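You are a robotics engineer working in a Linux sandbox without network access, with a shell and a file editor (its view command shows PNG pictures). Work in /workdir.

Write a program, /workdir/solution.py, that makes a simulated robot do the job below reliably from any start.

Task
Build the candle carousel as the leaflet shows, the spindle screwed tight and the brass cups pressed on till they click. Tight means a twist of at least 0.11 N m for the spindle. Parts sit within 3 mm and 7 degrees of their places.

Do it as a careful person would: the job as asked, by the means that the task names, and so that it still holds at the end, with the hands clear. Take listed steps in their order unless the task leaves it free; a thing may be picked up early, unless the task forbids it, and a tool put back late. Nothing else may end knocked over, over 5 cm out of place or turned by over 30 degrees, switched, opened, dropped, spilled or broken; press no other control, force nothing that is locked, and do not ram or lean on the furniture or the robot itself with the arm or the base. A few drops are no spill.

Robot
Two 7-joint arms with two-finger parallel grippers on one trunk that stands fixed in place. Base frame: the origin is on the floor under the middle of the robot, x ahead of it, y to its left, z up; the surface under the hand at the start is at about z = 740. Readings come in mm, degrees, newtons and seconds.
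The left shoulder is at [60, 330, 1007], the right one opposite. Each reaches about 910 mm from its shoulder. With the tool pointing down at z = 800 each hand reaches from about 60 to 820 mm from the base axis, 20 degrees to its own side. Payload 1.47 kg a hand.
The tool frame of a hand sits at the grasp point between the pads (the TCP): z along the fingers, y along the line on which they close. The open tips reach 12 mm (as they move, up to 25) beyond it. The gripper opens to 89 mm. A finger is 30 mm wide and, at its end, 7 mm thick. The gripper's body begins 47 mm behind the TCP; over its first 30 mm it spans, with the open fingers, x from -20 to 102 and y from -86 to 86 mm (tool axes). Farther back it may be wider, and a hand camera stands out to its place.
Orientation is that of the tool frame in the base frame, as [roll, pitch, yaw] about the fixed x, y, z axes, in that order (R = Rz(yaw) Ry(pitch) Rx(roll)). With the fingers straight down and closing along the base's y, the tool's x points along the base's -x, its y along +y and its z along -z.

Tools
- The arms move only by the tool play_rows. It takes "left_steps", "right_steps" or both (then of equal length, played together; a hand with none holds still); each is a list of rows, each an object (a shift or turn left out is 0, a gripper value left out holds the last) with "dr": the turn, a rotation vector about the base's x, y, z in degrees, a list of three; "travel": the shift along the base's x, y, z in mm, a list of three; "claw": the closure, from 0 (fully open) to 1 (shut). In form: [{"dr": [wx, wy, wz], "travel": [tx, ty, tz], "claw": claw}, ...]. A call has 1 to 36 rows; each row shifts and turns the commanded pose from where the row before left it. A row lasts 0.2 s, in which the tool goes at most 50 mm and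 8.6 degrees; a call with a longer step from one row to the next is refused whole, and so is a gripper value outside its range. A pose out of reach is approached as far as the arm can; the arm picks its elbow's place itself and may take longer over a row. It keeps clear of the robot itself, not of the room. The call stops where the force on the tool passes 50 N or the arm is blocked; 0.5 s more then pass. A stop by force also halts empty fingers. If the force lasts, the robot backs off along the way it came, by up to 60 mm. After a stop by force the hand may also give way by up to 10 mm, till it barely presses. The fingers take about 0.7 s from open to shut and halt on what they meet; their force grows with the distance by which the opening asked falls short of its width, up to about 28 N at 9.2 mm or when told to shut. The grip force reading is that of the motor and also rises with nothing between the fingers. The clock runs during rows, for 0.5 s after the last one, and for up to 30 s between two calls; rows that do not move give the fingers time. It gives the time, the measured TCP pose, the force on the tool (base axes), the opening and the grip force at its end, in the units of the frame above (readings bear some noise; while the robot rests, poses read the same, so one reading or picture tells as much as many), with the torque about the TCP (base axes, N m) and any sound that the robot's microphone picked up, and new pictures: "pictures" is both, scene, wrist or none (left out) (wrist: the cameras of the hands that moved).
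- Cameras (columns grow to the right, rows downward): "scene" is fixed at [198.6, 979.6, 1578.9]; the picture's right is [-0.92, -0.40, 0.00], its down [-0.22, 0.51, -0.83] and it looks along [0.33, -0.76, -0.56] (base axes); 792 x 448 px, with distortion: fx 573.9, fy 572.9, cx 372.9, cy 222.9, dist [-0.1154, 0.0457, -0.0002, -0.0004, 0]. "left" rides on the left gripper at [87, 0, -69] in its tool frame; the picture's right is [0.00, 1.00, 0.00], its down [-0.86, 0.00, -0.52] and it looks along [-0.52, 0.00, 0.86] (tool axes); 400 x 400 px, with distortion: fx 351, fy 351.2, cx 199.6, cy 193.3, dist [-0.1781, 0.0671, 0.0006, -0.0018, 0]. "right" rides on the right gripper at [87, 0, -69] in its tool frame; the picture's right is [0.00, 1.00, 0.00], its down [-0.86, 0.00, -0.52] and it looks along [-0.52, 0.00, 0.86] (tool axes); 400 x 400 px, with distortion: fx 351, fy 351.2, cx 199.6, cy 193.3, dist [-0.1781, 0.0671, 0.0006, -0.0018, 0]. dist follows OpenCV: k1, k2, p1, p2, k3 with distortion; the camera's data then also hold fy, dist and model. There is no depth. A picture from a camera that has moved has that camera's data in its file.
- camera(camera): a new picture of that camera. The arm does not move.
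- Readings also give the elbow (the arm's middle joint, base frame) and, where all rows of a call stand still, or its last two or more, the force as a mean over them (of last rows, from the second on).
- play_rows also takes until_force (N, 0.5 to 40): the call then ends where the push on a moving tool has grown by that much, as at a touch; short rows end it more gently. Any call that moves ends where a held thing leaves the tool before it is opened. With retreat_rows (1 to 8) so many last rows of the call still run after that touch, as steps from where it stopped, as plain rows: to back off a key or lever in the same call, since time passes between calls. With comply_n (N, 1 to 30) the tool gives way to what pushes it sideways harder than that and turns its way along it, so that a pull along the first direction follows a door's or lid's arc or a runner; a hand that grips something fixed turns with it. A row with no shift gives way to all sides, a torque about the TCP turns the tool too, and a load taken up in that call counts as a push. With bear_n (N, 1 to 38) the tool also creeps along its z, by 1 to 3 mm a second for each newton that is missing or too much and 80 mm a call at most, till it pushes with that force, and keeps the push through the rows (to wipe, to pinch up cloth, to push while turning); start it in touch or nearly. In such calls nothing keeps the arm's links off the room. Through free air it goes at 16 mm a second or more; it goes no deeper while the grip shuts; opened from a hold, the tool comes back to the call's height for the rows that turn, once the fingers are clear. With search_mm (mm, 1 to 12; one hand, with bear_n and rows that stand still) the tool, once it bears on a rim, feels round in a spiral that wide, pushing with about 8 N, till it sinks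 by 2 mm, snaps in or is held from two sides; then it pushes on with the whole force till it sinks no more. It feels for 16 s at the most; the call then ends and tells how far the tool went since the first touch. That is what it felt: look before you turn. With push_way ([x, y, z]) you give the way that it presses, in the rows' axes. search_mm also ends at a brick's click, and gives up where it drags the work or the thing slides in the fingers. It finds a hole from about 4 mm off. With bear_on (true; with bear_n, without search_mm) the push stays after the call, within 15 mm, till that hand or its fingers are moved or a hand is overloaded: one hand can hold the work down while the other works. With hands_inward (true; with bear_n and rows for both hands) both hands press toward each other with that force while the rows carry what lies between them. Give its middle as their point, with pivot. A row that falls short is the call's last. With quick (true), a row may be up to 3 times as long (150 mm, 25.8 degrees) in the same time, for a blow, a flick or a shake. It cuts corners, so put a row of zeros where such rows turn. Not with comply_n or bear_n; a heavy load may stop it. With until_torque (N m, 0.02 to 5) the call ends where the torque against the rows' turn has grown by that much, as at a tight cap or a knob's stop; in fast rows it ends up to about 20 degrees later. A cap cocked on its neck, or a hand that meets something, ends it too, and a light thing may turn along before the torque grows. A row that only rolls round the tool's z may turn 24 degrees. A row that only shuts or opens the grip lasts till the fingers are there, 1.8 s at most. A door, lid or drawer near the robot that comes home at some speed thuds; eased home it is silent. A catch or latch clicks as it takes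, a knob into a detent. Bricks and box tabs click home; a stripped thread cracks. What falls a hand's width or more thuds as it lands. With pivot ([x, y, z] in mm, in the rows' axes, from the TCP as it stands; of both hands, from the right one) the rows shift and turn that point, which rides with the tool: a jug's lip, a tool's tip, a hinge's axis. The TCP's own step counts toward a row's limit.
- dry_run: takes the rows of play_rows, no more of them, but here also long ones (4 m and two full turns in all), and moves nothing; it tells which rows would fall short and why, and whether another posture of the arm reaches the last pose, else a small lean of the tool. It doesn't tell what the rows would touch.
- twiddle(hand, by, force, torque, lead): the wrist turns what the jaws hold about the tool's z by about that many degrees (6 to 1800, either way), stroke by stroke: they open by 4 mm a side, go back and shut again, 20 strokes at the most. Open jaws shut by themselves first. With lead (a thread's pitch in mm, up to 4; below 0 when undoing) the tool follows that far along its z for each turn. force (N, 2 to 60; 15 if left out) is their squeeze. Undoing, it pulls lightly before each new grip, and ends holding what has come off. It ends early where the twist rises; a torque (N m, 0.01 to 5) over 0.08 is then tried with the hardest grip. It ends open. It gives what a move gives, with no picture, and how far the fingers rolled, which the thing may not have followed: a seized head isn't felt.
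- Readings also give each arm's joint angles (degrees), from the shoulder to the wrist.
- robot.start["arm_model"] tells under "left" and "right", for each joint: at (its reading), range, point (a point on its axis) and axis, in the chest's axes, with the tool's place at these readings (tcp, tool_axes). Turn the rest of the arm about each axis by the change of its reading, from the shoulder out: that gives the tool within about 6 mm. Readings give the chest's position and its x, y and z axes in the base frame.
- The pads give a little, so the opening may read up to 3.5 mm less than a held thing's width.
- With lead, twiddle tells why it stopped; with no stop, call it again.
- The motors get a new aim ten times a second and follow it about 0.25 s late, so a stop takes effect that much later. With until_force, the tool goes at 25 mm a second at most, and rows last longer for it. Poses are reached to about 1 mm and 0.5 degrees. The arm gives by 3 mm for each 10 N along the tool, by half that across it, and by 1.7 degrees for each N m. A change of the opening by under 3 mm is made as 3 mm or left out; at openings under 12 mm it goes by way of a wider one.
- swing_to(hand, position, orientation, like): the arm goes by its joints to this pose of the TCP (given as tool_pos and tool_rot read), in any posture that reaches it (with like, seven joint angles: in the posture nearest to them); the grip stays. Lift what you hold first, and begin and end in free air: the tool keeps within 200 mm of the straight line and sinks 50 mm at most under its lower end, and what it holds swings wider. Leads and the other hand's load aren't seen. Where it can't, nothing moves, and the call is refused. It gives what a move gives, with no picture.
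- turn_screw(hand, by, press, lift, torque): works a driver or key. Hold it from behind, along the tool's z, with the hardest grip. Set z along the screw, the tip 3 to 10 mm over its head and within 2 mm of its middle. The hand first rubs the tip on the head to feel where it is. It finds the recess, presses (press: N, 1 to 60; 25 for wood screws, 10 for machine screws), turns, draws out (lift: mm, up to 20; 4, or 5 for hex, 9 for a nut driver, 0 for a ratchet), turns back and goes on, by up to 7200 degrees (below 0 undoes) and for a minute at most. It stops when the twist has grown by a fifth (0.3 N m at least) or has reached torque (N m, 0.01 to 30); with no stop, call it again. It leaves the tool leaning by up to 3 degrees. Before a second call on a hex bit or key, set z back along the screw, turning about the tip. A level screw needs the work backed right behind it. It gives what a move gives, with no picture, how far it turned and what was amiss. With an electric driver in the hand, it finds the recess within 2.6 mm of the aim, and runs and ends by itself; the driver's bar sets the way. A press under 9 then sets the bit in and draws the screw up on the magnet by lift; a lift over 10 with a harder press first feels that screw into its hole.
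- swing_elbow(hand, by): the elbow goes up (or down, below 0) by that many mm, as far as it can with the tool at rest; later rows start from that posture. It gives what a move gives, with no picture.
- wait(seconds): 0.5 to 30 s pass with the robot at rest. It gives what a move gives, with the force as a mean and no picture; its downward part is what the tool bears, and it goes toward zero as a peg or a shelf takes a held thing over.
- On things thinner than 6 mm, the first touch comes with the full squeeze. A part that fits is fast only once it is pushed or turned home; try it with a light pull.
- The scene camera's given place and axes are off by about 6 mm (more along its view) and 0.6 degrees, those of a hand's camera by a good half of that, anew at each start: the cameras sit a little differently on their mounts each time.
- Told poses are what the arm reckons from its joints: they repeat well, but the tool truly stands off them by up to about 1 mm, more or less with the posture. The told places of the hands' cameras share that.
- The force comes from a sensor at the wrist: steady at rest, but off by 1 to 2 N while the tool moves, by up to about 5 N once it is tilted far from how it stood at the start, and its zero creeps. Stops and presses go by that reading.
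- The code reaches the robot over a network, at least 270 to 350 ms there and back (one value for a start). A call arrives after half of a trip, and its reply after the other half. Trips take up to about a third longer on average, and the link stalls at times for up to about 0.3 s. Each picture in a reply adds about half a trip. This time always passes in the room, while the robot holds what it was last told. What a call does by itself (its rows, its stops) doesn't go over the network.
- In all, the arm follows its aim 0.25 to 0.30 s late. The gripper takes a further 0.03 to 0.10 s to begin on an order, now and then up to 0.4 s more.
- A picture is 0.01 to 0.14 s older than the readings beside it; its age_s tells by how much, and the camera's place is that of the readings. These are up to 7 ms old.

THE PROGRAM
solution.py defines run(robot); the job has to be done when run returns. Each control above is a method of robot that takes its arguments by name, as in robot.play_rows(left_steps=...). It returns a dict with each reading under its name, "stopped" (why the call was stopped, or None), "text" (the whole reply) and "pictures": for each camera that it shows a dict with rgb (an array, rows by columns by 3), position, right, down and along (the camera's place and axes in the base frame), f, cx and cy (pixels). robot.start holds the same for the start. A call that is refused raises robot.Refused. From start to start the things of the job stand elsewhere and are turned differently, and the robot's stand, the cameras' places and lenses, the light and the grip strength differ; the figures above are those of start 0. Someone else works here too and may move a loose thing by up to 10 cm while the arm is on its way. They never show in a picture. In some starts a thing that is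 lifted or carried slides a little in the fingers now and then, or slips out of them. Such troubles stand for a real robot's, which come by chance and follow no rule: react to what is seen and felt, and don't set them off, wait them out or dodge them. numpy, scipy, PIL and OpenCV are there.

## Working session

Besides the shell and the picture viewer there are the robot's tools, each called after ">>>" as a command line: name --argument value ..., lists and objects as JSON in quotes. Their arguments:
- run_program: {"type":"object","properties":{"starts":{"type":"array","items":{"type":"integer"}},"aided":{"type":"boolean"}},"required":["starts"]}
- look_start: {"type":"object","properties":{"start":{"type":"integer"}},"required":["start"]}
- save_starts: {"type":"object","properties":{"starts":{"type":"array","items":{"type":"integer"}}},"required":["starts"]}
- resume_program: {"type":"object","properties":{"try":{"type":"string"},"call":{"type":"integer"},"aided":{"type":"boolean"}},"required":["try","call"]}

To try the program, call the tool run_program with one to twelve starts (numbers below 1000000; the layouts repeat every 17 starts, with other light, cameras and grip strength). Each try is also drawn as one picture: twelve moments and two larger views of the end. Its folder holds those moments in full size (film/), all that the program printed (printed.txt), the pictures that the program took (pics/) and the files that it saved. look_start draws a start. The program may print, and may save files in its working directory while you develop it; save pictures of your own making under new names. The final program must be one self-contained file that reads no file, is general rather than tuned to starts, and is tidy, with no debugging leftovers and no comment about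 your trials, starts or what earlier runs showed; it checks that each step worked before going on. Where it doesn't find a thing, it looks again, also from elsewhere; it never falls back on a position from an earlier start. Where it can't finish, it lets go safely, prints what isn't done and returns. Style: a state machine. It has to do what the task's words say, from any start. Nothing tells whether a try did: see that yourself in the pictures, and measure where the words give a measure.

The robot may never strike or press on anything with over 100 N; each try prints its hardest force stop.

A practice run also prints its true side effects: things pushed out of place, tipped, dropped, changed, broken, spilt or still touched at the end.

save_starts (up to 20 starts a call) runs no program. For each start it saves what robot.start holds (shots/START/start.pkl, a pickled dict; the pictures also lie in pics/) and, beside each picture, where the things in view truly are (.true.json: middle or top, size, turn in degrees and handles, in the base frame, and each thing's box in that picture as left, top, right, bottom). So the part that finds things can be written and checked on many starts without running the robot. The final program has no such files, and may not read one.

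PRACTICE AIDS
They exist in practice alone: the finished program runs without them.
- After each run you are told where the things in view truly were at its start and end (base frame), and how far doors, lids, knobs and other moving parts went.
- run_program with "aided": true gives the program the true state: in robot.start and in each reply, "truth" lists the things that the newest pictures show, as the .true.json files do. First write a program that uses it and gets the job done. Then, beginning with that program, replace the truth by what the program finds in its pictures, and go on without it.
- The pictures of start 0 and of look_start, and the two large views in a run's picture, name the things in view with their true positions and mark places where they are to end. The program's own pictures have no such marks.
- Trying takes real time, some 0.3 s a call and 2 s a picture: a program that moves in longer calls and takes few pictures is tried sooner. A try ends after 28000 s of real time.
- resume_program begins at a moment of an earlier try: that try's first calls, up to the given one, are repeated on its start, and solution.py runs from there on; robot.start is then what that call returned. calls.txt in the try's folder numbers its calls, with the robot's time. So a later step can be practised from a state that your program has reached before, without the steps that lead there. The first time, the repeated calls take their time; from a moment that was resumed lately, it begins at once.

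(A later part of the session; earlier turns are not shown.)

```bash
cd /workdir/dev; cat m1a_solid.py m1b_parts.py; cat off.py
```

```text
# ---------------------------------------------------------------- shapes of the parts and of the hand

GREY, WOOD, WALNUT, RED, GOLD, BLACK = range(6)


class Solid:
    """A convex piece of one material. Only the outlines of crisp pieces are matched to pictures."""

    def __init__(self, corners, material, crisp=True):
        self.corners, self.material, self.crisp = np.asarray(corners, float), material, crisp
        self.hull = ConvexHull(self.corners)
        self.planes = np.unique(self.hull.equations.round(5), axis=0)
        self.middle = self.corners.mean(0)
        self.radius = norm(self.corners - self.middle).max()

    def placed(self, T):
        return Solid(put(T, self.corners), self.material, self.crisp)

    def distance(self, points):
        """Distance of points from the piece (at least); below zero inside."""
        return (points @ self.planes[:, :3].T + self.planes[:, 3]).max(-1)

    def cast(self, eye, rays):
        depth = np.full(len(rays), np.inf)
        close = np.flatnonzero(norm(np.cross(rays, self.middle - eye)) < self.radius * norm(rays))
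        closing = rays[close] @ self.planes[:, :3].T
        reach = -(self.planes[:, :3] @ eye + self.planes[:, 3]) / np.where(closing == 0, 1e-12, closing)
        enter = np.where(closing < 0, reach, 0).max(1)
        leave = np.where(closing >= 0, reach, np.inf).min(1)
        depth[close] = np.where(enter < leave, enter, np.inf)
        return depth


def box(xs, ys, zs, material=BLACK, crisp=True):
    return Solid(list(itertools.product(xs, ys, zs)), material, crisp)


def lathe(profile, material, at=(0, 0, 0), crisp=True):
    """A convex turned piece from (radius, height) pairs."""
    a = np.linspace(0, 2 * np.pi, 64 if max(profile)[0] > 30 else 28, endpoint=False)
    rings = [np.c_[r * np.cos(a), r * np.sin(a), np.full(len(a), z)] for r, z in profile]
    return Solid(np.concatenate(rings) + at, material, crisp)


def cast(eye, shapes, rays):
    """Depth, material and solid number of what each ray meets first among (solids, pose) shapes."""
    depth = np.full(len(rays), np.inf)
    material = np.full(len(rays), GREY)
    number = np.full(len(rays), -1)
    if not len(rays):
        return depth, material, number
    count, ahead = itertools.count(), unit(unit(rays).mean(0))
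    widest = angle(rays, ahead).max()
    for solids, T in shapes:
        origin, local = (eye - T[:3, 3]) @ T[:3, :3], rays @ T[:3, :3]
        sights = np.array([solid.middle for solid in solids]) - origin
        sizes = np.array([solid.radius for solid in solids]) / norm(sights)
        in_sight = (sizes >= 1) | (angle(sights, ahead @ T[:3, :3]) < widest + np.degrees(np.arcsin(np.minimum(sizes, 1))))
        for solid, wanted, index in zip(solids, in_sight, count):
            if wanted:
                hit = solid.cast(origin, local)
                nearer = hit < depth
                depth[nearer], material[nearer], number[nearer] = hit[nearer], solid.material, index
    return depth, material, number
def skin(solids, spacing):
    """Evenly spread surface points: position, normal, material and the area each stands for."""
    rng = np.random.default_rng(0)
    out = []
    for solid in solids:
        faces = solid.corners[solid.hull.simplices]
        areas = norm(np.cross(faces[:, 1] - faces[:, 0], faces[:, 2] - faces[:, 0])) / 2
        count = max(6, int(areas.sum() / spacing ** 2))
        face = rng.choice(len(faces), 12 * count, p=areas / areas.sum())
        points = np.einsum("nk,nkj->nj", rng.dirichlet([1, 1, 1], len(face)), faces[face])
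        normals = solid.hull.equations[face, :3]
        where, chosen, gap = np.c_[points, normals * spacing], [0], np.inf
        for _ in range(count - 1):
            gap = np.minimum(gap, norm(where - where[chosen[-1]]))
            chosen.append(gap.argmax())
        rows = np.c_[points, normals, np.full((len(face), 2), [solid.material, areas.sum() / count])][chosen]
        for other in solids:
            if other is not solid:
                rows = rows[other.distance(rows[:, :3]) > 0.01]
        out.append(rows)
    return np.concatenate(out)


def cloud_of(solids, spacing):
    points = np.concatenate([s.corners for s in solids] + [skin(solids, spacing)[:, :3]])
    return points[np.sort(np.unique((points / (0.5 * spacing)).round(), axis=0, return_index=True)[1])]


def tip_reach(opening):
    """How far the finger tips stand beyond the TCP."""
    return math.sqrt(56.9 ** 2 - (min(opening, 89) / 2 - 8.3) ** 2) - 31.5


def hand_boxes(inner, outer):
    """Middles and half sizes of boxes that hold the hand at all openings from inner to outer."""
    near, far, tip, back = inner / 2, outer / 2, max(tip_reach(inner), tip_reach(outer)), tip_reach(outer)
    spans = [((-31, 31), (-56, 56), (-100, -44)), ((-41, 41), (-56, 56), (-165, -100)),
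             ((-61, -28), (-20, 20), (-124, -80)), ((69, 116), (-19, 19), (-104, -61)), ((35, 90), (-9, 9), (-130, -88))]
    for s in (-1, 1):
        spans += [((-15.3, 15.3), (s * near, s * (far + 7.3)), (back - 45, tip)),
                  ((-9, 9), (s * near, s * (far + 13.5)), (back - 45, tip - 4)),
                  ((-17, 17), (s * near, s * (far + 21)), (-47, tip - 37)),
                  ((-9, 9), (s * near, s * (57 + 0.75 * far)), (-55 - 0.85 * far, tip - 56))]
    spans = np.array(spans, float)
    return spans.mean(2), np.ptp(spans, axis=2) / 2


def box_corners(boxes):
    return (boxes[0][:, None] + boxes[1][:, None] * np.array(list(itertools.product((-1, 1), repeat=3)))).reshape(-1, 3)


def box_points(boxes):
    """Points along all edges of the boxes."""
    out = []
    for middle, half in zip(*boxes):
        marks = np.array(list(itertools.product(*(np.linspace(-1, 1, int(h / 3.5) + 2) for h in half))))
        out.append(middle + half * marks[(abs(marks) == 1).sum(1) >= 2])
    return np.concatenate(out)


def box_gap(boxes, points):
    """Least distance from any of the points to the boxes; below zero inside."""
    if not len(points):
        return np.inf
    beyond = abs(points[:, None] - boxes[0]) - boxes[1]
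    deepest = beyond.max(2).min()
    return deepest if deepest < 0 else math.sqrt((np.maximum(beyond, 0) ** 2).sum(2).min())


def hand_solids(opening):
    """The hand as cameras see it; its pads are exact enough to tell a camera's place on its mount."""
    tip, y = tip_reach(opening), opening / 2
    solids = []
    for s in (-1, 1):
        edge = [(15.4, tip - 45), (15.4, tip - 1.2), (14.2, tip)]
        solids += [Solid([(a * x, s * (y + t), z) for a in (-1, 1) for t in (0.4, 7.35) for x, z in edge], BLACK),
                   box((-10, 10), (s * (y + 5), s * (y + 15)), (tip - 45, tip - 3), crisp=False),
                   box((-17, 17), (s * (y + 1), s * (y + 24)), (-50, tip - 34), crisp=False),
                   box((-9, 9), (s * (y + 10), s * (57 + 0.7 * y)), (-55 - 0.8 * y, tip - 52), crisp=False)]
    return solids + [box((-32, 32), (-55, 55), (-250, -46), crisp=False)]


LENS = pose((87, 0, -69), Rotation.from_matrix([[0, -0.855, -0.519], [1, 0, 0], [0, -0.519, 0.855]]).as_matrix())
LENS_BOX = [box((72, 112), (-15, 15), (-100, -64), crisp=False)]


class Grasp:
    """A pose of the tool in a part's frame. A fitting grasp is one with which the part can be mounted."""

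    def __init__(self, tool, width, cost, fitting, play=12):
        self.tool, self.in_hand, self.width, self.cost, self.fitting = tool, inv(tool), width, cost, fitting
        self.opening = width + play
        self.boxes = hand_boxes(width, self.opening)


def pinches(spot, closing, down, width, depth, leans, cost=0.0, fitting=True, lean_cost=0.0):
    """Grasps that come along 'down', leant about the closing line, and reach 'depth' past the spot."""
    across = np.cross(closing, down)
    for lean, flip in itertools.product(leans, (1, -1)):
        axes = turn(closing * lean) @ np.array([across, closing, down]).T
        side = -1 if lean > 0 else 1
        corner = spot + down * depth + across * side * (15 - abs(lean) / 3) * (width > 0)
        tcp = corner - axes @ [15 * side, 0, tip_reach(width)]
        yield Grasp(pose(tcp, axes * [flip, flip, 1]), width, cost + lean_cost * abs(lean), fitting)


def askew(grasp, spot, rotation, cost):
    """The same grasp with the tool turned off square: the closing pads bring a light part into line."""
    other = Grasp(turned(grasp.tool, rotation, spot), grasp.width, grasp.cost + cost, False, 12 + 0.55 * norm(turn_of(rotation)))
    other.in_hand = grasp.in_hand
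    return other


def narrow(grasp):
    """The same grasp with the fingers opened less, for tight places."""
    return Grasp(grasp.tool, grasp.width, grasp.cost + 12, grasp.fitting, 6)


def directions(count):
    k = np.arange(count) + 0.5
    z = 1 - 2 * k / count
    return np.c_[np.sqrt(1 - z * z) * np.cos(2.39996 * k), np.sqrt(1 - z * z) * np.sin(2.39996 * k), z]


def all_round(attitudes, step):
    return np.array([rot_z(a) @ attitude for attitude in attitudes for a in np.arange(0, 360, step)])


class Kind:
    """A sort of part: its shape, the material and point it is found by, how it may rest and be held,
    how deep its foot goes onto or into its host, and the half turn after which it looks much the same."""

    def __init__(self, name, solids, key, anchor, rests, grasps, depth, foot=(0, 0, 0), turned_part=True, grain=4.0, twin=None):
        self.name, self.solids, self.key, self.rests, self.round = name, solids, key, np.array(rests), turned_part
        self.twin = twin
        self.anchor, self.foot, self.depth = np.array(anchor, float), np.array(foot, float), depth
        self.stands = name in ("base", "cup", "hub")
        self.cloud = cloud_of(solids, grain)
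        self.hull = self.cloud[ConvexHull(self.cloud).vertices]
        self.reach = norm(self.hull - self.anchor).max()
        self.skin = skin(solids, math.sqrt(sum(s.hull.area for s in solids) / 130))
        self.spins = [pose(rotation=rot_z(a)) for a in range(0, 360, 20)] if turned_part else [np.eye(4)]
        self.grasps = [g for g in grasps if box_gap(hand_boxes(g.opening - 11, g.opening), put(inv(g.tool), self.cloud)) > 0]
        for grasp in self.grasps:
            end_on = angle(put(grasp.tool, LENS[:3, 3]) - self.foot, EZ)
            grasp.cost += 0.8 * max(0.0, 26 - float(end_on)) * grasp.fitting


BASE_TOP, STUD_CIRCLE, CUP_FLOOR, PIN_FOOT, HUB_SEAT = 22.0, 55.0, 9.5, 157.0, 168.3
HUB_TOP, SLOT_INNER, SLOT_DEPTH, TAB = 44.0, 22.0, 17.5, 21.6
STUDS = [rot_z(a) @ EX * STUD_CIRCLE + EZ * BASE_TOP for a in (0, 120, 240)]
SLOTS = [pose(rotation=rot_z(a)) @ pose((SLOT_INNER, 0, HUB_TOP - SLOT_DEPTH + TAB)) for a in range(0, 360, 60)]
UPRIGHT, OVERTURNED = np.eye(3), rot_y(180)
PITCH, FLAT = turn(EX * 30.15), [rot_y(-10) @ turn(EX * a) for a in (-90, 90)]


def base_kind():
    solids = [lathe([(84.7, 4), (84.7, 15.9), (78.5, BASE_TOP)], WALNUT),
              lathe([(2.9, BASE_TOP), (2.9, 31.8), (1.9, 33)], GOLD)]
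    solids += [lathe([(2.3, 0), (2.3, 4.5), (1.3, 5.5)], GOLD, stud) for stud in STUDS]
    solids.append(lathe([(70, 0), (70, 4)], BLACK, crisp=False))
    grasps = pinches(EZ * 28, EY, -EZ, 6, 4, (0, 15, 30, 45), lean_cost=0.2)
    return Kind("base", solids, WALNUT, (0, 0, BASE_TOP), [UPRIGHT], grasps, 0, grain=6)


def spindle_kind():
    solids = [lathe([(15.8, 0), (15.8, 13), (7, 22.2)], WOOD), lathe([(6.9, 22.2), (6.9, 125.5)], WOOD),
              lathe([(6.9, 125.5), (12.8, 130), (12.8, 146), (6.8, 151)], WOOD), lathe([(6.8, 151), (6.8, PIN_FOOT)], WOOD),
              lathe([(2.2, PIN_FOOT), (2.2, 188), (1, 190)], GOLD)]
    grasps = []
    for height, cost in ((65, 0), (45, 2), (85, 3)):
        grasps += pinches(EZ * height, EY, EX, 14, 9, (0, 20, -20, 40, -40), cost, False, 0.05)
    for height, width, depth in ((38, 14, 4), (70, 14, 4), (108, 14, 4), (6, 32, 5), (138, 26, 5)):
        grasps += pinches(EZ * height, EY, EX, width, depth, (0, 25, -25, 50, -50), 15, False, 0.05)
    grasps += [narrow(grasp) for grasp in grasps] + list(pinches(EZ * 138, EY, -EZ, 26, 10, (0,)))
    return Kind("spindle", solids, WOOD, (0, 0, 75), [UPRIGHT, *all_round([rot_y(91.3)], 6)], grasps, 11)


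def cup_kind():
    solids = [lathe([(18, 0), (18.9, 1.5), (18.9, 9)], GOLD), lathe([(11.4, 9), (11.4, 24)], GOLD)]
    grasps = [*pinches(EZ * 17, EY, -EZ, 23, 7, (0, 10, 20, 30, 40, 50, 65), lean_cost=0.15),
              *pinches(EZ * 17, EY, -EZ, 23, 7, (80, 90), 12, fitting=False),
              *pinches(EZ * 4, EY, -EZ, 38, 2, (0, 20, 40), 15, fitting=False),
              *pinches(EZ * 4, EY, EZ, 38, 4, (0, 20, 40, 60, 80), 10, fitting=False)]
    return Kind("cup", solids, GOLD, (0, 0, 10), [UPRIGHT, OVERTURNED, *all_round([rot_y(116), rot_y(90)], 20)], grasps, 5.5, grain=3)


def candle_kind():
    solids = [lathe([(6.9, 0), (6.9, 57.5), (2.7, 64.5)], GOLD)]
    grasps = [*pinches(EZ * 45, EY, -EZ, 14, 13, (0, 10, 20, 30, 45), lean_cost=0.1),
              *pinches(EZ * 43, EY, EX, 14, 5, (50, 35, 20), 6),
              *pinches(EZ * 14, EY, EX, 14, 5, (0, -20, -40, 20), 8, fitting=False),
              *pinches(EZ * 43, EY, EX, 14, 5, (0, -25), 8, fitting=False),
              *pinches(EZ * 32, EZ, EX, 66, 3, (0, 25, -25), 40, fitting=False)]
    grasps += [narrow(grasp) for grasp in grasps]
    rests = [UPRIGHT, *all_round([rot_y(90)], 12)]
    return Kind("candle", solids, GOLD, (0, 0, 35), rests, grasps, 24 - CUP_FLOOR, grain=3, twin=pose(EZ * 62, OVERTURNED))


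def hub_kind():
    solids = [lathe([(46.9, 21.8), (47.9, 22.8), (47.9, HUB_TOP - 1), (46.9, HUB_TOP)], WOOD),
              lathe([(8.9, HUB_TOP), (8.9, 59.6), (4.5, 64)], RED), lathe([(17, 0), (17, 21.8)], WOOD, crisp=False)]
    grasps = [*pinches(EZ * 53, EY, -EZ, 18, 7, (0, 15, 30, 45, 60), lean_cost=0.2),
              *pinches(EZ * 12, EY, EZ, 34, 7, (0, 25, 50, 70), 12, fitting=False),
              *pinches(EZ * 33 - EX * 36, EZ, EX, 22, 10, (0, 30), 15, fitting=False)]
    rests = [UPRIGHT, *all_round([rot_y(a) for a in (35, 90, 155)], 20)]
    return Kind("hub", solids, WOOD, (0, 0, 35), rests, grasps, 190 - HUB_SEAT, grain=5)


def vane_kind():
    blade = [(x, s * w, t) for x, w in ((32, 7.9), (83.4, 18.8), (92.5, 8.9)) for s in (-1, 1) for t in (-1.1, 1.1)]
    solids = [box((0, 35.6), (-1.9, 1.9), (0, 21.7), WOOD), box((0, 19.8), (-1.9, 1.9), (-TAB, 0), WOOD),
              Solid(np.array(blade) @ PITCH.T + EZ * 12.9, RED)]
    grasps = list(pinches(np.array([13.0, 0, 12]), EY, -EZ, 4, 9, (0, 15, 30, -15, -30), lean_cost=0.1))
    edge, face = PITCH[:, 1], PITCH[:, 2]
    for side, (x, depth, cost) in itertools.product((1, -1), ((72, 6, 0), (72, 0, 3), (60, 3, 4), (80, 2, 4), (80, -6, 8))):
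        spot = np.array([x, 0, 12.9])
        for grasp in pinches(spot, face, edge * side, 2.2, depth, range(-75, 76, 15), cost, False, 0.04):
            grasps.append(grasp)
            if x == 72 or depth < 0:
                grasps += [askew(grasp, spot, turn(grasp.tool[:3, axis] * a), 0.5 * abs(a))
                           for axis, a in itertools.product((0, 2), (-30, -15, 15, 30))]
    leans = (15, -15, 30, -30, 45, -45, 55, -55)
    by_edges = [((37, 0, 10.85), EZ, 21.7, 3.6, (0,), 20), ((29, 0, 10.85), EZ, 21.7, 3.6, leans, 22),
                ((14, 0, 0), EZ, 43.3, 2.4, (0,) + leans, 28), ((9.9, 0, -11), EX, 19.8, 2.0, (0,) + leans, 28)]
    for (spot, closing, width, depth, leans, cost), down in itertools.product(by_edges, (EY, -EY)):
        for grasp in pinches(np.array(spot), closing, down, width, depth, leans, cost, False, 0.3 if depth < 3 else 0.04):
            tilts = (turn(np.cross(closing, down) * a) for a in (-20, -10, 10, 20))
            grasps += [grasp, narrow(grasp)] + [askew(grasp, np.array(spot), tilt, 0.5 * norm(turn_of(tilt))) for tilt in tilts]
    rests = all_round(FLAT + [UPRIGHT] + [rot_y(-10) @ turn(EX * a) for a in (60, -60, 120, -120)], 15)
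    twin = pose(EZ * 24, turn(EX * 180))
    return Kind("vane", solids, RED, (65, 0, 12.9), rests, grasps, SLOT_DEPTH, (10, 0, -TAB), False, 3, twin)


BASE, SPINDLE, CUP, CANDLE, HUB, VANE = base_kind(), spindle_kind(), cup_kind(), candle_kind(), hub_kind(), vane_kind()
KIT = {BASE: 1, CANDLE: 3, HUB: 1, VANE: 6, SPINDLE: 1, CUP: 3}


# ---------------------------------------------------------------- the workplace, measured from the candle rack


class Room:
    """The bolted racks, and the walls, leaflets and other kit that the arms have to keep off."""

    RACKS = [box((-15.8, 15.8), (-67.5, 67.5), (0, 22), WOOD), box((106.5, 141.5), (-585, -295), (0, 23.4), WOOD)]
    LEAFLETS = [Solid([(x, y, z) for y in ys for x, z in ((188, 0), (366, 270), (385, 0))], GREY, False)
                for ys in ((-368, 58), (333, 770))]
    OTHER_KIT = [box((62, 100), (178, 340), (0, 48), GREY, False), box((72, 90), (186, 330), (0, 165), GREY, False),
                 box((-128, 0), (243, 350), (0, 24), GREY, False), box((-150, 160), (385, 800), (0, 130), GREY, False)]
    RIGHT_WALL, BACK_WALL = -750.0, 388.0
    HOLES = [(0, y, 5) for y in (-50, 0, 50)]

    def __init__(self, T):
        self.pose = T
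        self.cloud = put(T, cloud_of(self.RACKS, 5))

    def gap(self, points):
        """Distance of each point from walls, leaflets and the other kit."""
        local = put(inv(self.pose), points)
        gaps = [local[..., 1] - self.RIGHT_WALL, self.BACK_WALL - local[..., 0]]
        return np.min(gaps + [solid.distance(local) for solid in self.LEAFLETS + self.OTHER_KIT], axis=0)

    def screens(self):
        return [(self.RACKS + self.LEAFLETS + self.OTHER_KIT, self.pose)]


from lib import *
import lib, pickle, glob, types, time
def rundir(r): return glob.glob('/workdir/runs/%03d_start%s'%((r,'*') if isinstance(r,int) else r))[0]
def log(r):
    out={}
    for p in glob.glob(rundir(r)+'/log*.pkl'):
        f=open(p,'rb')
        while True:
            try: n,c,a,rep=pickle.load(f)
            except EOFError: break
            out[n]=(c,a,rep)
    return dict(sorted(out.items()))
class Diverged(BaseException): pass
class Replay:
    class Refused(Exception): pass
    def __init__(s,L,n,strict=True): s.L,s.n,s.strict=L,n,strict
    def __getattr__(s,name):
        def f(**a):
            s.n+=1
            if s.n not in s.L or s.L[s.n][0]!=name: raise Diverged((s.n,name,s.L.get(s.n,[None])[0]))
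            return s.L[s.n][2]
        return f
def state(r,n,L=None,name='*'):
    p=sorted(glob.glob(rundir(r)+'/state_%04d_%s.pkl'%(n,name)),key=lambda p:__import__('os').path.getmtime(p))[0]
    return load_state(p,Replay(L or {},n))
def view(job,L,n):
    c,a,rep=L[n]; cell=job.cell; keep=dict(cell.reading)
    for k in sorted(L):
        if k<=n: cell.reading.update(L[k][2])
    v=cell.view_of(a['camera'],rep['pictures'][a['camera']]); v.truth=rep.get('truth'); v.rgb=rep['pictures'][a['camera']]['rgb']; cell.reading=keep
    return v
PAL=np.array([(110,110,110),(120,200,230),(20,60,120),(0,0,255),(0,255,255),(255,0,0)],float)
def mats(v,scale=1):
    m=v.maps.copy(); m[...,GREY]*=1-m[...,BLACK]
    return cv2.resize(np.clip(m@PAL,0,255).astype(np.uint8),None,fx=scale,fy=scale,interpolation=cv2.INTER_NEAREST)[::-1,::-1]
def draw(v,items=(),scale=1,screens=None):
    im=np.clip(v.image[...,::-1]*130,0,255).astype(np.uint8); im=cv2.resize(im,None,fx=scale,fy=scale,interpolation=cv2.INTER_CUBIC)
    items=[(s,shifted(T,v.drift)) for s,T in items]
    for k,(solids,T) in enumerate(items):
        o=v.outline(solids,T,(v.screens if screens is None else screens)+items[:k]+items[k+1:],3)
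        if not len(o): continue
        e=v.edges(o,T,3)
        for u,k in zip(v.pixels(put(T,o[:,:3])),e):
            cv2.circle(im,tuple(np.round((u+0.5)*scale-0.5).astype(int)),0 if scale<2 else 1,(0,255,0) if abs(k)<1.3 else (255,0,0) if np.isfinite(k) else (255,0,255),-1)
    return np.ascontiguousarray(im[::-1,::-1])
def crop(im,v,spot,half,scale=1):
    u=(v.size-1-v.pixels(np.array(spot,float)))*scale; h=half*scale
    return cv2.getRectSubPix(np.ascontiguousarray(im),(2*h,2*h),tuple(u.astype(float)))
def grid(ims,name='a.png',cols=3):
    ims=list(ims)
    while len(ims)%cols: ims.append(np.zeros_like(ims[0]))
    cv2.imwrite('/workdir/view/'+name,np.vstack([np.hstack(ims[i:i+cols]) for i in range(0,len(ims),cols)]))
def cams(L): return [(n,a['camera']) for n,(c,a,r) in L.items() if c=='camera']
def brief(L,a,b,hands=HANDS):
    for n in range(a,b+1):
        if n not in L: continue
        c,ar,r=L[n]; h=ar.get('hand') or ar.get('camera') or ('left' if 'left_steps' in ar else 'right')
        if c=='camera': print(n,'camera',h); continue
        rows=ar.get(h+'_steps'); info=''
        if rows: info='%dx%s'%(len(rows),{k:np.round(v,1).tolist() for k,v in rows[0].items()})
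        if c=='swing_to': info='like '+str(np.round(ar['like']).astype(int).tolist())
        print(n,c[:5],h[0],info,'| t%.0f'%r['t'],np.round(r[h+'_tool_pos']).astype(int).tolist(),'F',r[h+'_contact_force'],'o',r[h+'_opening'],np.round(r[h+'_joint angles']).astype(int).tolist(),(r['stopped'] or '')[:50])
def pics(L,ns,name='a.png',cols=4,s=1):
    ims=[]
    for n in ns:
        c=L[n][1]['camera']; im=cv2.resize(np.ascontiguousarray(L[n][2]['pictures'][c]['rgb'][::-1,::-1,::-1]),None,fx=s,fy=s); cv2.putText(im,'%d %s'%(n,c),(5,15),0,0.5,(255,255,255)); ims.append(im)
    grid(ims,name,min(cols,len(ims)))
```

```bash
cd /workdir/dev; cat m5_plan.py; cat x_dev.py x_drop.py
```

```text
# ---------------------------------------------------------------- choosing grasps and viewpoints


class Stance:
    """A hand at a part: the tool's pose, and the postures there and drawn back along the fingers."""

    def __init__(self, cost, hand, q, back=None, grasp=None, part=None):
        self.cost, self.hand, self.q, self.back, self.grasp, self.part = cost, hand, q, back, grasp, part
        self.tool, self.onward, self.slide = tool_at(hand, q), None, None


def best_first(trials):
    """Each trial yields rising costs and, if it succeeds, a Stance at last. Yields the stances, cheapest first."""
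    heap = [(0, k, trial) for k, trial in enumerate(trials)]
    while heap:
        _, k, trial = heapq.heappop(heap)
        if isinstance(trial, Stance):
            yield trial
            continue
        step = next(trial, None)
        if step is not None:
            heapq.heappush(heap, (step.cost, k, step) if isinstance(step, Stance) else (step, k, trial))


def best(trials):
    return next(best_first(trials), None)


def good_postures(around, Q, end, near=None, floor=TABLE):
    """The few best of some postures that keep clear, with their costs."""
    Q = Q[::len(Q) // 70 + 1]
    gaps = around.gaps(Q, end, floor)
    costs = strain(Q) + 0.015 * np.maximum(0, 45 - gaps) ** 2
    if near is not None:
        costs += 0.02 * abs(Q - near).sum(1)
    return [(costs[k], Q[k]) for k in np.argsort(costs) if gaps[k] > 13][:9:3]


def gets_away(around, q, T, end):
    """Can the arm go straight from a posture to a tool pose, and from there into free air?"""
    q = follow(around.hand, q, T)
    return q is not None and around.gaps(q, NO_END)[0] > 10 and around.free_air(q, end) is not None


def stance_trial(around, kind, grasp, part, tool, cost, near=None, slide=0 * EX):
    """Can the hand stand so at a part, draw back from there empty, and slide and rise from there loaded?"""
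    cost += around.whim()
    yield cost
    Q = postures(around.hand, tool)
    if not len(Q):
        return
    yield cost + strain(Q).min()
    least = np.inf
    for T in [drawn_back(tool, d) for d in (0, 18, 36, DRAW_BACK)] + [shifted(tool, slide + EZ * h) for h in (3, 20, 45)]:
        gap, above = around.hand_gap(T, grasp.boxes)
        least = min(least, gap)
        if gap < 2 or above < 1.2:
            return
    cost += 0.2 * max(0, 12 - least) ** 2
    yield cost + strain(Q).min()
    empty, loaded = hand_balls(grasp.opening), hand_balls(grasp.width, put(inv(tool) @ part, kind.cloud))
    for extra, q in good_postures(around, Q, NO_END, near):
        yield cost + extra
        if gets_away(around, q, drawn_back(tool), empty) and gets_away(around, q, shifted(tool, slide), loaded):
            yield Stance(cost + extra, around.hand, q, follow(around.hand, q, drawn_back(tool)), grasp, part)
            return


class Planner:
    """Plans how one part gets from where it is to one of its goals (poses)."""

    def __init__(self, cell, thing, goals):
        self.cell, self.thing, self.kind, self.goals = cell, thing, thing.kind, goals
        self.around = {hand: cell.surroundings(hand, [thing], parked=True) for hand in HANDS}
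        self.known = {}

    def once(self, key, work):
            self.known[key] = work()

    def placing(self, hand, grasp, in_hand, goals, near=None):
        """The best stance in which the held part lies at one of the goals, given as (cost, pose)."""
        parts = ((cost, goal @ spin) for cost, goal in goals for spin in self.kind.spins)
        return best(stance_trial(self.around[hand], self.kind, grasp, part, part @ inv(in_hand), cost, near) for cost, part in parts)

    def fitting(self, hand, grasp):
        return grasp.fitting and self.once((hand, grasp), lambda: self.placing(hand, grasp, grasp.in_hand, self.goals))

    def takers(self, giver, grasp, in_hand):
        """Fitting grasps that the other hand can take meanwhile: (cost, grasp, its tool in the giver's tool frame)."""
        own, offers = box_points(grasp.boxes), []
        for other in self.kind.grasps:
            fitting = self.fitting(OTHER[giver], other)
            for spin in self.kind.spins[::2] if fitting else ():
                T = in_hand @ spin @ other.tool
                gap = np.inf
                for A in (T, drawn_back(T, 25), shifted(T, EZ * 25)):
                    gap = min(gap, box_gap(other.boxes, put(inv(A), own))) if gap > 8 else gap
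                if gap > 8:
                    offers.append((other.cost + fitting.cost + 0.1 * max(0, 25 - gap) ** 2, other, T))
        return sorted(offers, key=lambda offer: offer[0])

    def free_spots(self, hand):
        """Places on the table with room for the part, as (cost, point); handy ones are cheapest."""
        grid = np.mgrid[320:640:30, -400:400:30, TABLE:TABLE + 1].reshape(3, -1).T
        room = np.minimum(cKDTree(self.around[hand].cloud[:, :2]).query(grid[:, :2])[0], self.cell.room.gap(grid + EZ * 20))
        room -= self.kind.reach
        costs = 0.04 * norm(grid[:, :2] - [430, 0.4 * SHOULDER[hand][1]]) + 0.01 * np.maximum(0, 90 - room) ** 2
        return [(costs[k], grid[k]) for k in np.argsort(costs) if room[k] > 12]

    def resting(self, hand, grasp, in_hand, attitudes):
        """The best stance for laying the part down, turned any way, in the first of the attitudes that has one."""
        spots = self.once(("spots", hand), lambda: self.free_spots(hand)[:24:4])
        for attitude in [UPRIGHT] * self.kind.stands + FLAT * (self.kind is VANE) + attitudes:
            origin = -attitude @ self.kind.anchor * [1, 1, 0] - EZ * (self.kind.hull @ attitude[2]).min()
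            if put(pose(origin, attitude) @ inv(in_hand), box_corners(grasp.boxes))[:, 2].min() < 0:
                continue
            parts = [(cost, pose(spot + spin @ origin, spin @ attitude)) for cost, spot in spots for spin in rot_z(np.arange(0, 360, 30))]
            stance = best(stance_trial(self.around[hand], self.kind, grasp, part, part @ inv(in_hand), cost) for cost, part in parts)
            if stance:
                return stance
        return None

    def onward(self, hand, grasp):
        """The cost of going on from a grasp: to the goal, by the other hand, or by way of the table."""
        fitting = self.fitting(hand, grasp)
        if fitting:
            return fitting.cost
        takers = self.takers(hand, grasp, grasp.in_hand)
        if takers:
            return 15 + takers[0][0]
        return 70

    def depth_in(self, shapes, shifts):
        """How deep the part gets into any of the shapes at the shifts; below zero if it stays clear."""
        points = (self.thing.cloud + np.array(shifts)[:, None]).reshape(-1, 3)
        return -min((solid.distance(put(inv(T), points)).min() for solids, T in shapes for solid in solids), default=np.inf)

    def way_out(self):
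        """The level slide that the part needs to get from under other loose parts."""
        near = [(t.kind.solids, t.pose) for t in self.cell.things if t.loose and t is not self.thing
                and norm(t.spot - self.thing.spot) < t.kind.reach + self.kind.reach + 60]
        racks = [(Room.RACKS, self.cell.room.pose)]
        allowed = [max(self.depth_in(shapes, [0 * EX]), -2) + 0.5 for shapes in (near, near + racks)]
        for slide in [0 * EX] + [rot_z(a) @ EX * -length for length in (15, 30, 50, 70) for a in sorted(range(-150, 181, 30), key=abs)]:
            if self.depth_in(near, slide + np.outer(range(3, 60, 3), EZ)) < allowed[0]:
                if not slide.any() or self.depth_in(near + racks, np.linspace(0 * EX, slide, 12) + EZ) < allowed[1]:
                    return slide
        return 0 * EX

    def pick_trial(self, hand, grasp, spin, penalty):
        part, slide = self.thing.pose @ spin, self.once("way out", self.way_out)
        for step in stance_trial(self.around[hand], self.kind, grasp, part, part @ grasp.tool, grasp.cost + penalty, None, slide):
            if not isinstance(step, Stance):
                yield step
                continue
            yield step.cost
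            onward = self.once(("onward", hand, grasp.in_hand.tobytes(), grasp.opening), lambda: self.onward(hand, grasp))
            step.cost, step.slide = step.cost + onward, slide
            yield step

    def pick(self, failed):
        """The best stance for picking the part up; grasps that failed on it before cost more."""
        stances = best_first(self.pick_trial(hand, grasp, spin, 15 * failed.count(grasp))
                             for hand in HANDS for grasp in self.kind.grasps for spin in self.kind.spins)
        return next(stances, None)

    def roomy_shifts(self):
        """Level shifts that take the part to where there is more room and less of a reach, as (cost, shift)."""
        shapes, offers = self.cell.shapes([self.thing]), []
        allowed = max(self.depth_in(shapes, [0 * EX]), -2)
        for shift in (rot_z(a) @ EX * length for length in (35, 60, 90) for a in range(0, 360, 30)):
            cloud = self.thing.cloud + shift
            room = min(self.around["left"].tree.query(cloud)[0].min(), self.cell.room.gap(cloud).min() - 20)
            reach = min(norm((self.thing.spot + shift - shoulder)[:2]) for shoulder in SHOULDER.values())
            blocked = max(0, self.depth_in(shapes, np.linspace(0 * EX, shift, 10) + EZ) - allowed)
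            offers.append((0.01 * max(0, 50 - room) ** 2 + 0.25 * max(0, reach - 600, 350 - reach) + 5 * blocked + self.cell.whim(), shift))
        offers.sort(key=lambda offer: offer[0])
        return [(cost - offers[0][0], shift) for cost, shift in offers[:10]]

    def rough_pinch(self, spot, axes):
        """A grasp of whatever of the part lies round a spot, square or not, with the tool's axes as given; or None."""
        cloud, tool = self.thing.cloud, pose(spot + axes[:, 2] * (10 - tip_reach(0)), axes)
        for _ in range(3):
            local = put(inv(tool), cloud)
            nipped = local[(abs(local[:, 0]) < 17) & (local[:, 2] < tip_reach(0) + 2) & (abs(local[:, 1]) < 36), 1]
            if not len(nipped):
                return None
            width, tool = np.ptp(nipped), tool @ pose(EY * (nipped.min() + nipped.max()) / 2)
            boxes = hand_boxes(0, width + 10)
            tool = drawn_back(tool, min(0, put(tool, box_corners(boxes))[:, 2].min() - TABLE - 1.6) / axes[2, 2])
        local = put(inv(tool), cloud)
        bite = ((abs(local[:, 0]) < 13) & (local[:, 2] < tip_reach(width) - 2) & (abs(local[:, 1]) < width / 2 + 1)).sum()
        way_in = np.concatenate([local + EZ * d for d in (0, 10, 20, 35)])
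        if bite < 4 or box_gap(hand_boxes(width + 9, width + 10), way_in) < 1.5:
            return None
        grasp = Grasp(inv(self.thing.pose) @ tool, width, 0.4 * width + 120 / bite, False, 10)
        grasp.boxes = boxes
        return grasp

    def tug_trial(self, hand, spot, axes):
        around, part, cost = self.around[hand], self.thing.pose, 0.2 * angle(axes[:, 2], -EZ)
        yield cost
        grasp = self.once(("rough", spot.tobytes(), axes.tobytes()), lambda: self.rough_pinch(spot, axes))
        if not grasp:
            return
        for step in stance_trial(around, self.kind, grasp, part, part @ grasp.tool, cost + grasp.cost):
            if not isinstance(step, Stance):
                yield step
                continue
            for extra, shift in self.once("shifts", self.roomy_shifts):
                yield step.cost + extra
                q = step.q
                for T in (shifted(step.tool, share * shift + EZ * 3) for share in (0.25, 0.5, 0.75, 1)):
                    q = follow(hand, q, T)
                    if q is None or around.gaps(q, NO_END)[0] < 10 or around.hand_gap(T, grasp.boxes)[0] < 2:
                        break
                else:
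                    if around.hand_gap(drawn_back(T), grasp.boxes)[0] > 2 and gets_away(around, q, drawn_back(T), hand_balls(grasp.opening)):
                        step.cost, step.slide = step.cost + extra, shift
                        yield step
                        return

    def tug(self):
        """The best stance for pinching the part anyhow and pulling it over the table by 'slide'."""
        cloud = self.thing.cloud
        spots = [cloud[cloud[:, 2].argmax()]]
        while len(spots) < 7:
            spots.append(cloud[(norm(cloud[:, None] - spots).min(1) + cloud[:, 2]).argmax()])
        attitudes = [align(EZ, -up) @ rot_z(roll) for up in directions(160)[:56] for roll in range(0, 360, 20)]
        hands = [hand for hand in HANDS if norm(self.thing.spot - SHOULDER[hand]) < 1000]
        return best(self.tug_trial(hand, spot, axes) for spot in spots for axes in attitudes for hand in hands)

    def meeting_trial(self, giver, cost, tool, grasp, relative):
        taker, other, cost = OTHER[giver], tool @ relative, cost + self.cell.whim()
        yield cost
        Q, P = postures(giver, tool), postures(taker, other)
        if not len(Q) or not len(P):
            return
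        yield cost + strain(Q).min() + strain(P).min()
        giving, taking = self.around[giver], self.around[taker]
        for extra, q in good_postures(giving, Q, self.cell.end(giver), floor=giving.floor)[:1]:
            beside = taking.beside(balls_at(giver, q, hand_balls(self.thing.grasp.opening)))
            for more, p in good_postures(beside, P, NO_END):
                back, away = follow(taker, p, drawn_back(other)), follow(giver, q, drawn_back(tool))
                if back is None or away is None:
                    continue
                empty = hand_balls(grasp.opening)
                gaps = beside.gaps(back, empty, taking.floor), taking.gaps(p, empty, taking.floor), giving.gaps(away, empty, giving.floor)
                if np.min(gaps) > 13:
                    stance = Stance(cost + extra + more, giver, q, away)
                    stance.onward = Stance(0, taker, p, back, grasp)
                    yield stance
                    return

    def meeting(self):
        """The giver's stance for a handover low over a free part of the table; 'onward' is the taker's."""
        giver, rng, trials = self.thing.hand, np.random.default_rng(4), []
        takers = self.takers(giver, self.thing.grasp, self.thing.in_hand)[:12]
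        spots = self.free_spots(giver)[:80]
        if not takers or not spots:
            return None
        inward = unit([0.35, -0.6 * np.sign(SHOULDER[giver][1]), -0.7])
        for axes in Rotation.random(2500, random_state=4).as_matrix():
            cost, grasp, relative = takers[rng.integers(len(takers))]
            lean = angle(axes[:, 2], inward), angle(axes @ relative[:3, 2], inward * [1, -1, 1])
            if max(lean) < 75:
                price, spot = spots[rng.integers(len(spots))]
                height = rng.uniform(110, 260)
                tool = pose(spot + EZ * height - axes @ relative[:3, 3] / 2, axes)
                trials.append(self.meeting_trial(giver, cost + 0.3 * price + 0.04 * (height + abs(spot[1])) + 0.08 * sum(lean), tool, grasp, relative))
        return best(trials)


def view_trials(cell, hand, marks, ranges, elevations, wish, ignore, parked):
    """Trials for stances from which a hand's camera sees the marks; 'wish' prices each line of sight."""
    marks = np.reshape(marks, (-1, 3))
    around, end, near = cell.surroundings(hand, parked=parked), hand_balls(89), cell.joints(hand)
    screens = cell.shapes(ignore) + ([] if parked else cell.arm_shapes(OTHER[hand]))

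    def trial(cost, distance, elevation, azimuth, roll):
        axes = rot_z(azimuth) @ rot_y(90 + elevation) @ rot_z(90 + roll)
        eye = marks.mean(0) - axes[:, 2] * distance
        cost += around.whim() + (wish(axes[:, 2]) if wish else 0)
        yield cost
        Q = postures(hand, pose(eye, axes) @ inv(LENS))
        if len(Q):
            yield cost + strain(Q).min()
            cost += 60 * (cast(eye, screens, marks - eye)[0] < 1).mean()
            yield cost + strain(Q).min()
            for extra, q in good_postures(around, Q, end, near, cell.floor)[:1]:
                yield Stance(cost + extra, hand, q)

    choices = itertools.product(enumerate(ranges), enumerate(elevations), range(0, 360, 20), (0, 60, -60, 120, -120, 180))
    return [trial(5 * i + 3 * j + 0.02 * abs(roll), distance, elevation, azimuth, roll)
            for (i, distance), (j, elevation), azimuth, roll in choices]
# ---- dev hooks
import pickle as _pk, time as _tm, os as _os, io as _io, sys as _sys
_LOG = []; _N = [0]; _T0 = _tm.time(); _OUT = []; OFFLINE = False
def _fmt(x):
    if isinstance(x, np.ndarray): return '[' + ' '.join(_fmt(v) for v in x) + ']'
    if isinstance(x, (float, np.floating)): return '%.2f' % x if abs(x) < 10 else '%.1f' % x
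    if isinstance(x, (list, tuple)): return '(' + ' '.join(_fmt(v) for v in x) + ')'
    return str(x)
def dbg(*a):
    line = ' '.join(_fmt(x) for x in a)
    if OFFLINE: _sys.stdout.write(line + '\n')
    else:
        with open('dbg.txt', 'a') as f: f.write(line + '\n')
_KINDS = {k.name: k for k in KIT}
_GR = {id(g): (k.name, i) for k in KIT for i, g in enumerate(k.grasps)}
_LS = {id(s): (h, i) for h in HANDS for i, s in enumerate(LINK_SOLIDS[h])}
_CL = {c.__name__: c for c in (Job, Cell, Eyes, Thing, Room, View, Stance, Solid, Grasp)}
class _P(_pk.Pickler):
    def persistent_id(s, o):
        if isinstance(o, Kind): return ('k', o.name)
        if id(o) in _GR: return ('g',) + _GR[id(o)]
        if id(o) in _LS: return ('l',) + _LS[id(o)]
        if o is s.robot: return ('r',)
        if isinstance(o, type) and o.__name__ in _CL: return ('c', o.__name__)
class _U(_pk.Unpickler):
    def persistent_load(s, p):
        if p[0] == 'k': return _KINDS[p[1]]
        if p[0] == 'g': return _KINDS[p[1]].grasps[p[2]]
        if p[0] == 'l': return LINK_SOLIDS[p[1]][p[2]]
        if p[0] == 'c': return _CL[p[1]]
        return s.robot
def _solid_state(s): return (s.corners, s.material, s.crisp)
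Solid.__getstate__ = _solid_state
Solid.__setstate__ = lambda s, st: Solid.__init__(s, *st)
def _view_state(v):
    d = dict(v.__dict__); d.pop('maps'); d['image'] = cv2.imencode('.png', (d['image'] * 64).round().clip(0, 255).astype(np.uint8))[1]; return d
def _view_set(v, d):
    v.__dict__.update(d); v.image = v.image.astype(np.float32) if v.image.ndim == 3 else cv2.imdecode(v.image, 1).astype(np.float32) / 64; v.maps = v.materials()
View.__getstate__ = _view_state; View.__setstate__ = _view_set
def dbg_state(job, state):
    dbg('== %s call %d t %.0f real %.0f cpu %.0f' % (state.__name__, _N[0], job.cell.reading['t'], _tm.time() - _T0, _tm.process_time()), job.thing and job.thing.kind.name)
    if OFFLINE or state.__name__ in ('choose', 'recover'): return
    with open('state_%04d_%s.pkl' % (_N[0], state.__name__), 'wb') as f:
        p = _P(f); p.robot = job.cell.robot; p.dump(job)
def load_state(path, robot):
    u = _U(open(path, 'rb')); u.robot = robot; job = u.load()
    fresh = Job(type('R', (), {'start': {}})())
    for a, b in ((job, fresh), (job.cell, fresh.cell)):
        for k, v in b.__dict__.items(): a.__dict__.setdefault(k, v)
    for t in job.cell.things:
        if t.hand: job.cell.engaged.setdefault(t.hand, t.grasp.opening)
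    n, name = _os.path.basename(path)[6:-4].split('_', 1); _N[0] = int(n)
    return job, getattr(job, name)
_call = Cell.call
class _Tap:
    def __init__(s, robot): s.robot, s.Refused = robot, robot.Refused
    def __getattr__(s, control):
        def f(**a):
            reply = getattr(s.robot, control)(**a); _N[0] += 1
            if not OFFLINE:
                with open('log%d.pkl' % (_N[0] // 200), 'ab') as f: _pk.dump((_N[0], control, a, reply), f)
            return reply
        return f
def _logged(self, control, **a):
    robot = self.robot; self.robot = _Tap(robot)
    try: reply = _call(self, control, **a)
    except Refusal as e:
        dbg('   refused', str(e)[:300], a.get('like') and np.array(a['like']), a.get('hand') and self.joints(a['hand']), a.get('position')); raise
    finally: self.robot = robot
    extra = [l for l in reply['text'].split('\n') if 'sound' in l.lower() or 'heard' in l.lower() or 'leant' in l or 'touch' in l and 'stopped' not in l]
    if reply.get('stopped') or extra: dbg('   call', _N[0], control, reply.get('stopped'), extra)
    if control == 'swing_to':
        dq = abs(self.joints(a['hand']) - a['like']).max()
        if dq > 6: dbg('   swing dq', dq, self.joints(a['hand']), np.array(a['like']))
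    return reply
Cell.call = _logged
_go = Cell.go
def _logged_go(self, hand, q, make_way=True):
    _go(self, hand, q, make_way)
    dq = abs(self.joints(hand) - q).max(); gap = self.surroundings(hand).gaps(self.joints(hand), NO_END)[0]
    if dq > 10 or gap < 12: dbg('   go dq', dq, 'gap', gap, self.joints(hand), q)
Cell.go = _logged_go
RESUME = None
def run(robot):
    if RESUME: job, state = load_state(RESUME, robot); job.cell.reading.update(robot.start)
    else: job = Job(robot); state = job.orient
    job.run(state)
    dbg('end real %.0f' % (_tm.time() - _T0))
    for t in job.cell.things: dbg(t.kind.name, t.spot, t.pose[:3, 2], 'mounted' if t.host else t.hand or '')
PATIENCE = 45
DROPS = {'spindle', 'cup', 'candle', 'hub'}
_bring = Job.bring
def bring(self):
    t = self.thing; cell = self.cell; hand = t.hand
    if t.kind.name in DROPS:
        DROPS.discard(t.kind.name)
        rng = np.random.default_rng(int(abs(t.spot).sum() * 100))
        for k in range(30):
            T = cell.tool(hand); T = pose(T[:3, 3] + [rng.uniform(-60, 10), rng.uniform(-40, 40), rng.uniform(30, 110)], turn(rng.normal(0, 14, 3)) @ T[:3, :3])
            q = follow(hand, cell.joints(hand), T)
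            if q is not None and cell.surroundings(hand).gaps(q, cell.end(hand))[0] > 10:
                try: cell.go(hand, q)
                except NoWay: continue
                break
        dbg('DROP', t.kind.name, t.spot, t.pose[:3, 2])
        cell.set_opening(hand, t.grasp.opening + 10); cell.play(hand, [{}] * 3); cell.set_opening(hand, 0)
    return _bring(self)
Job.bring = bring
```

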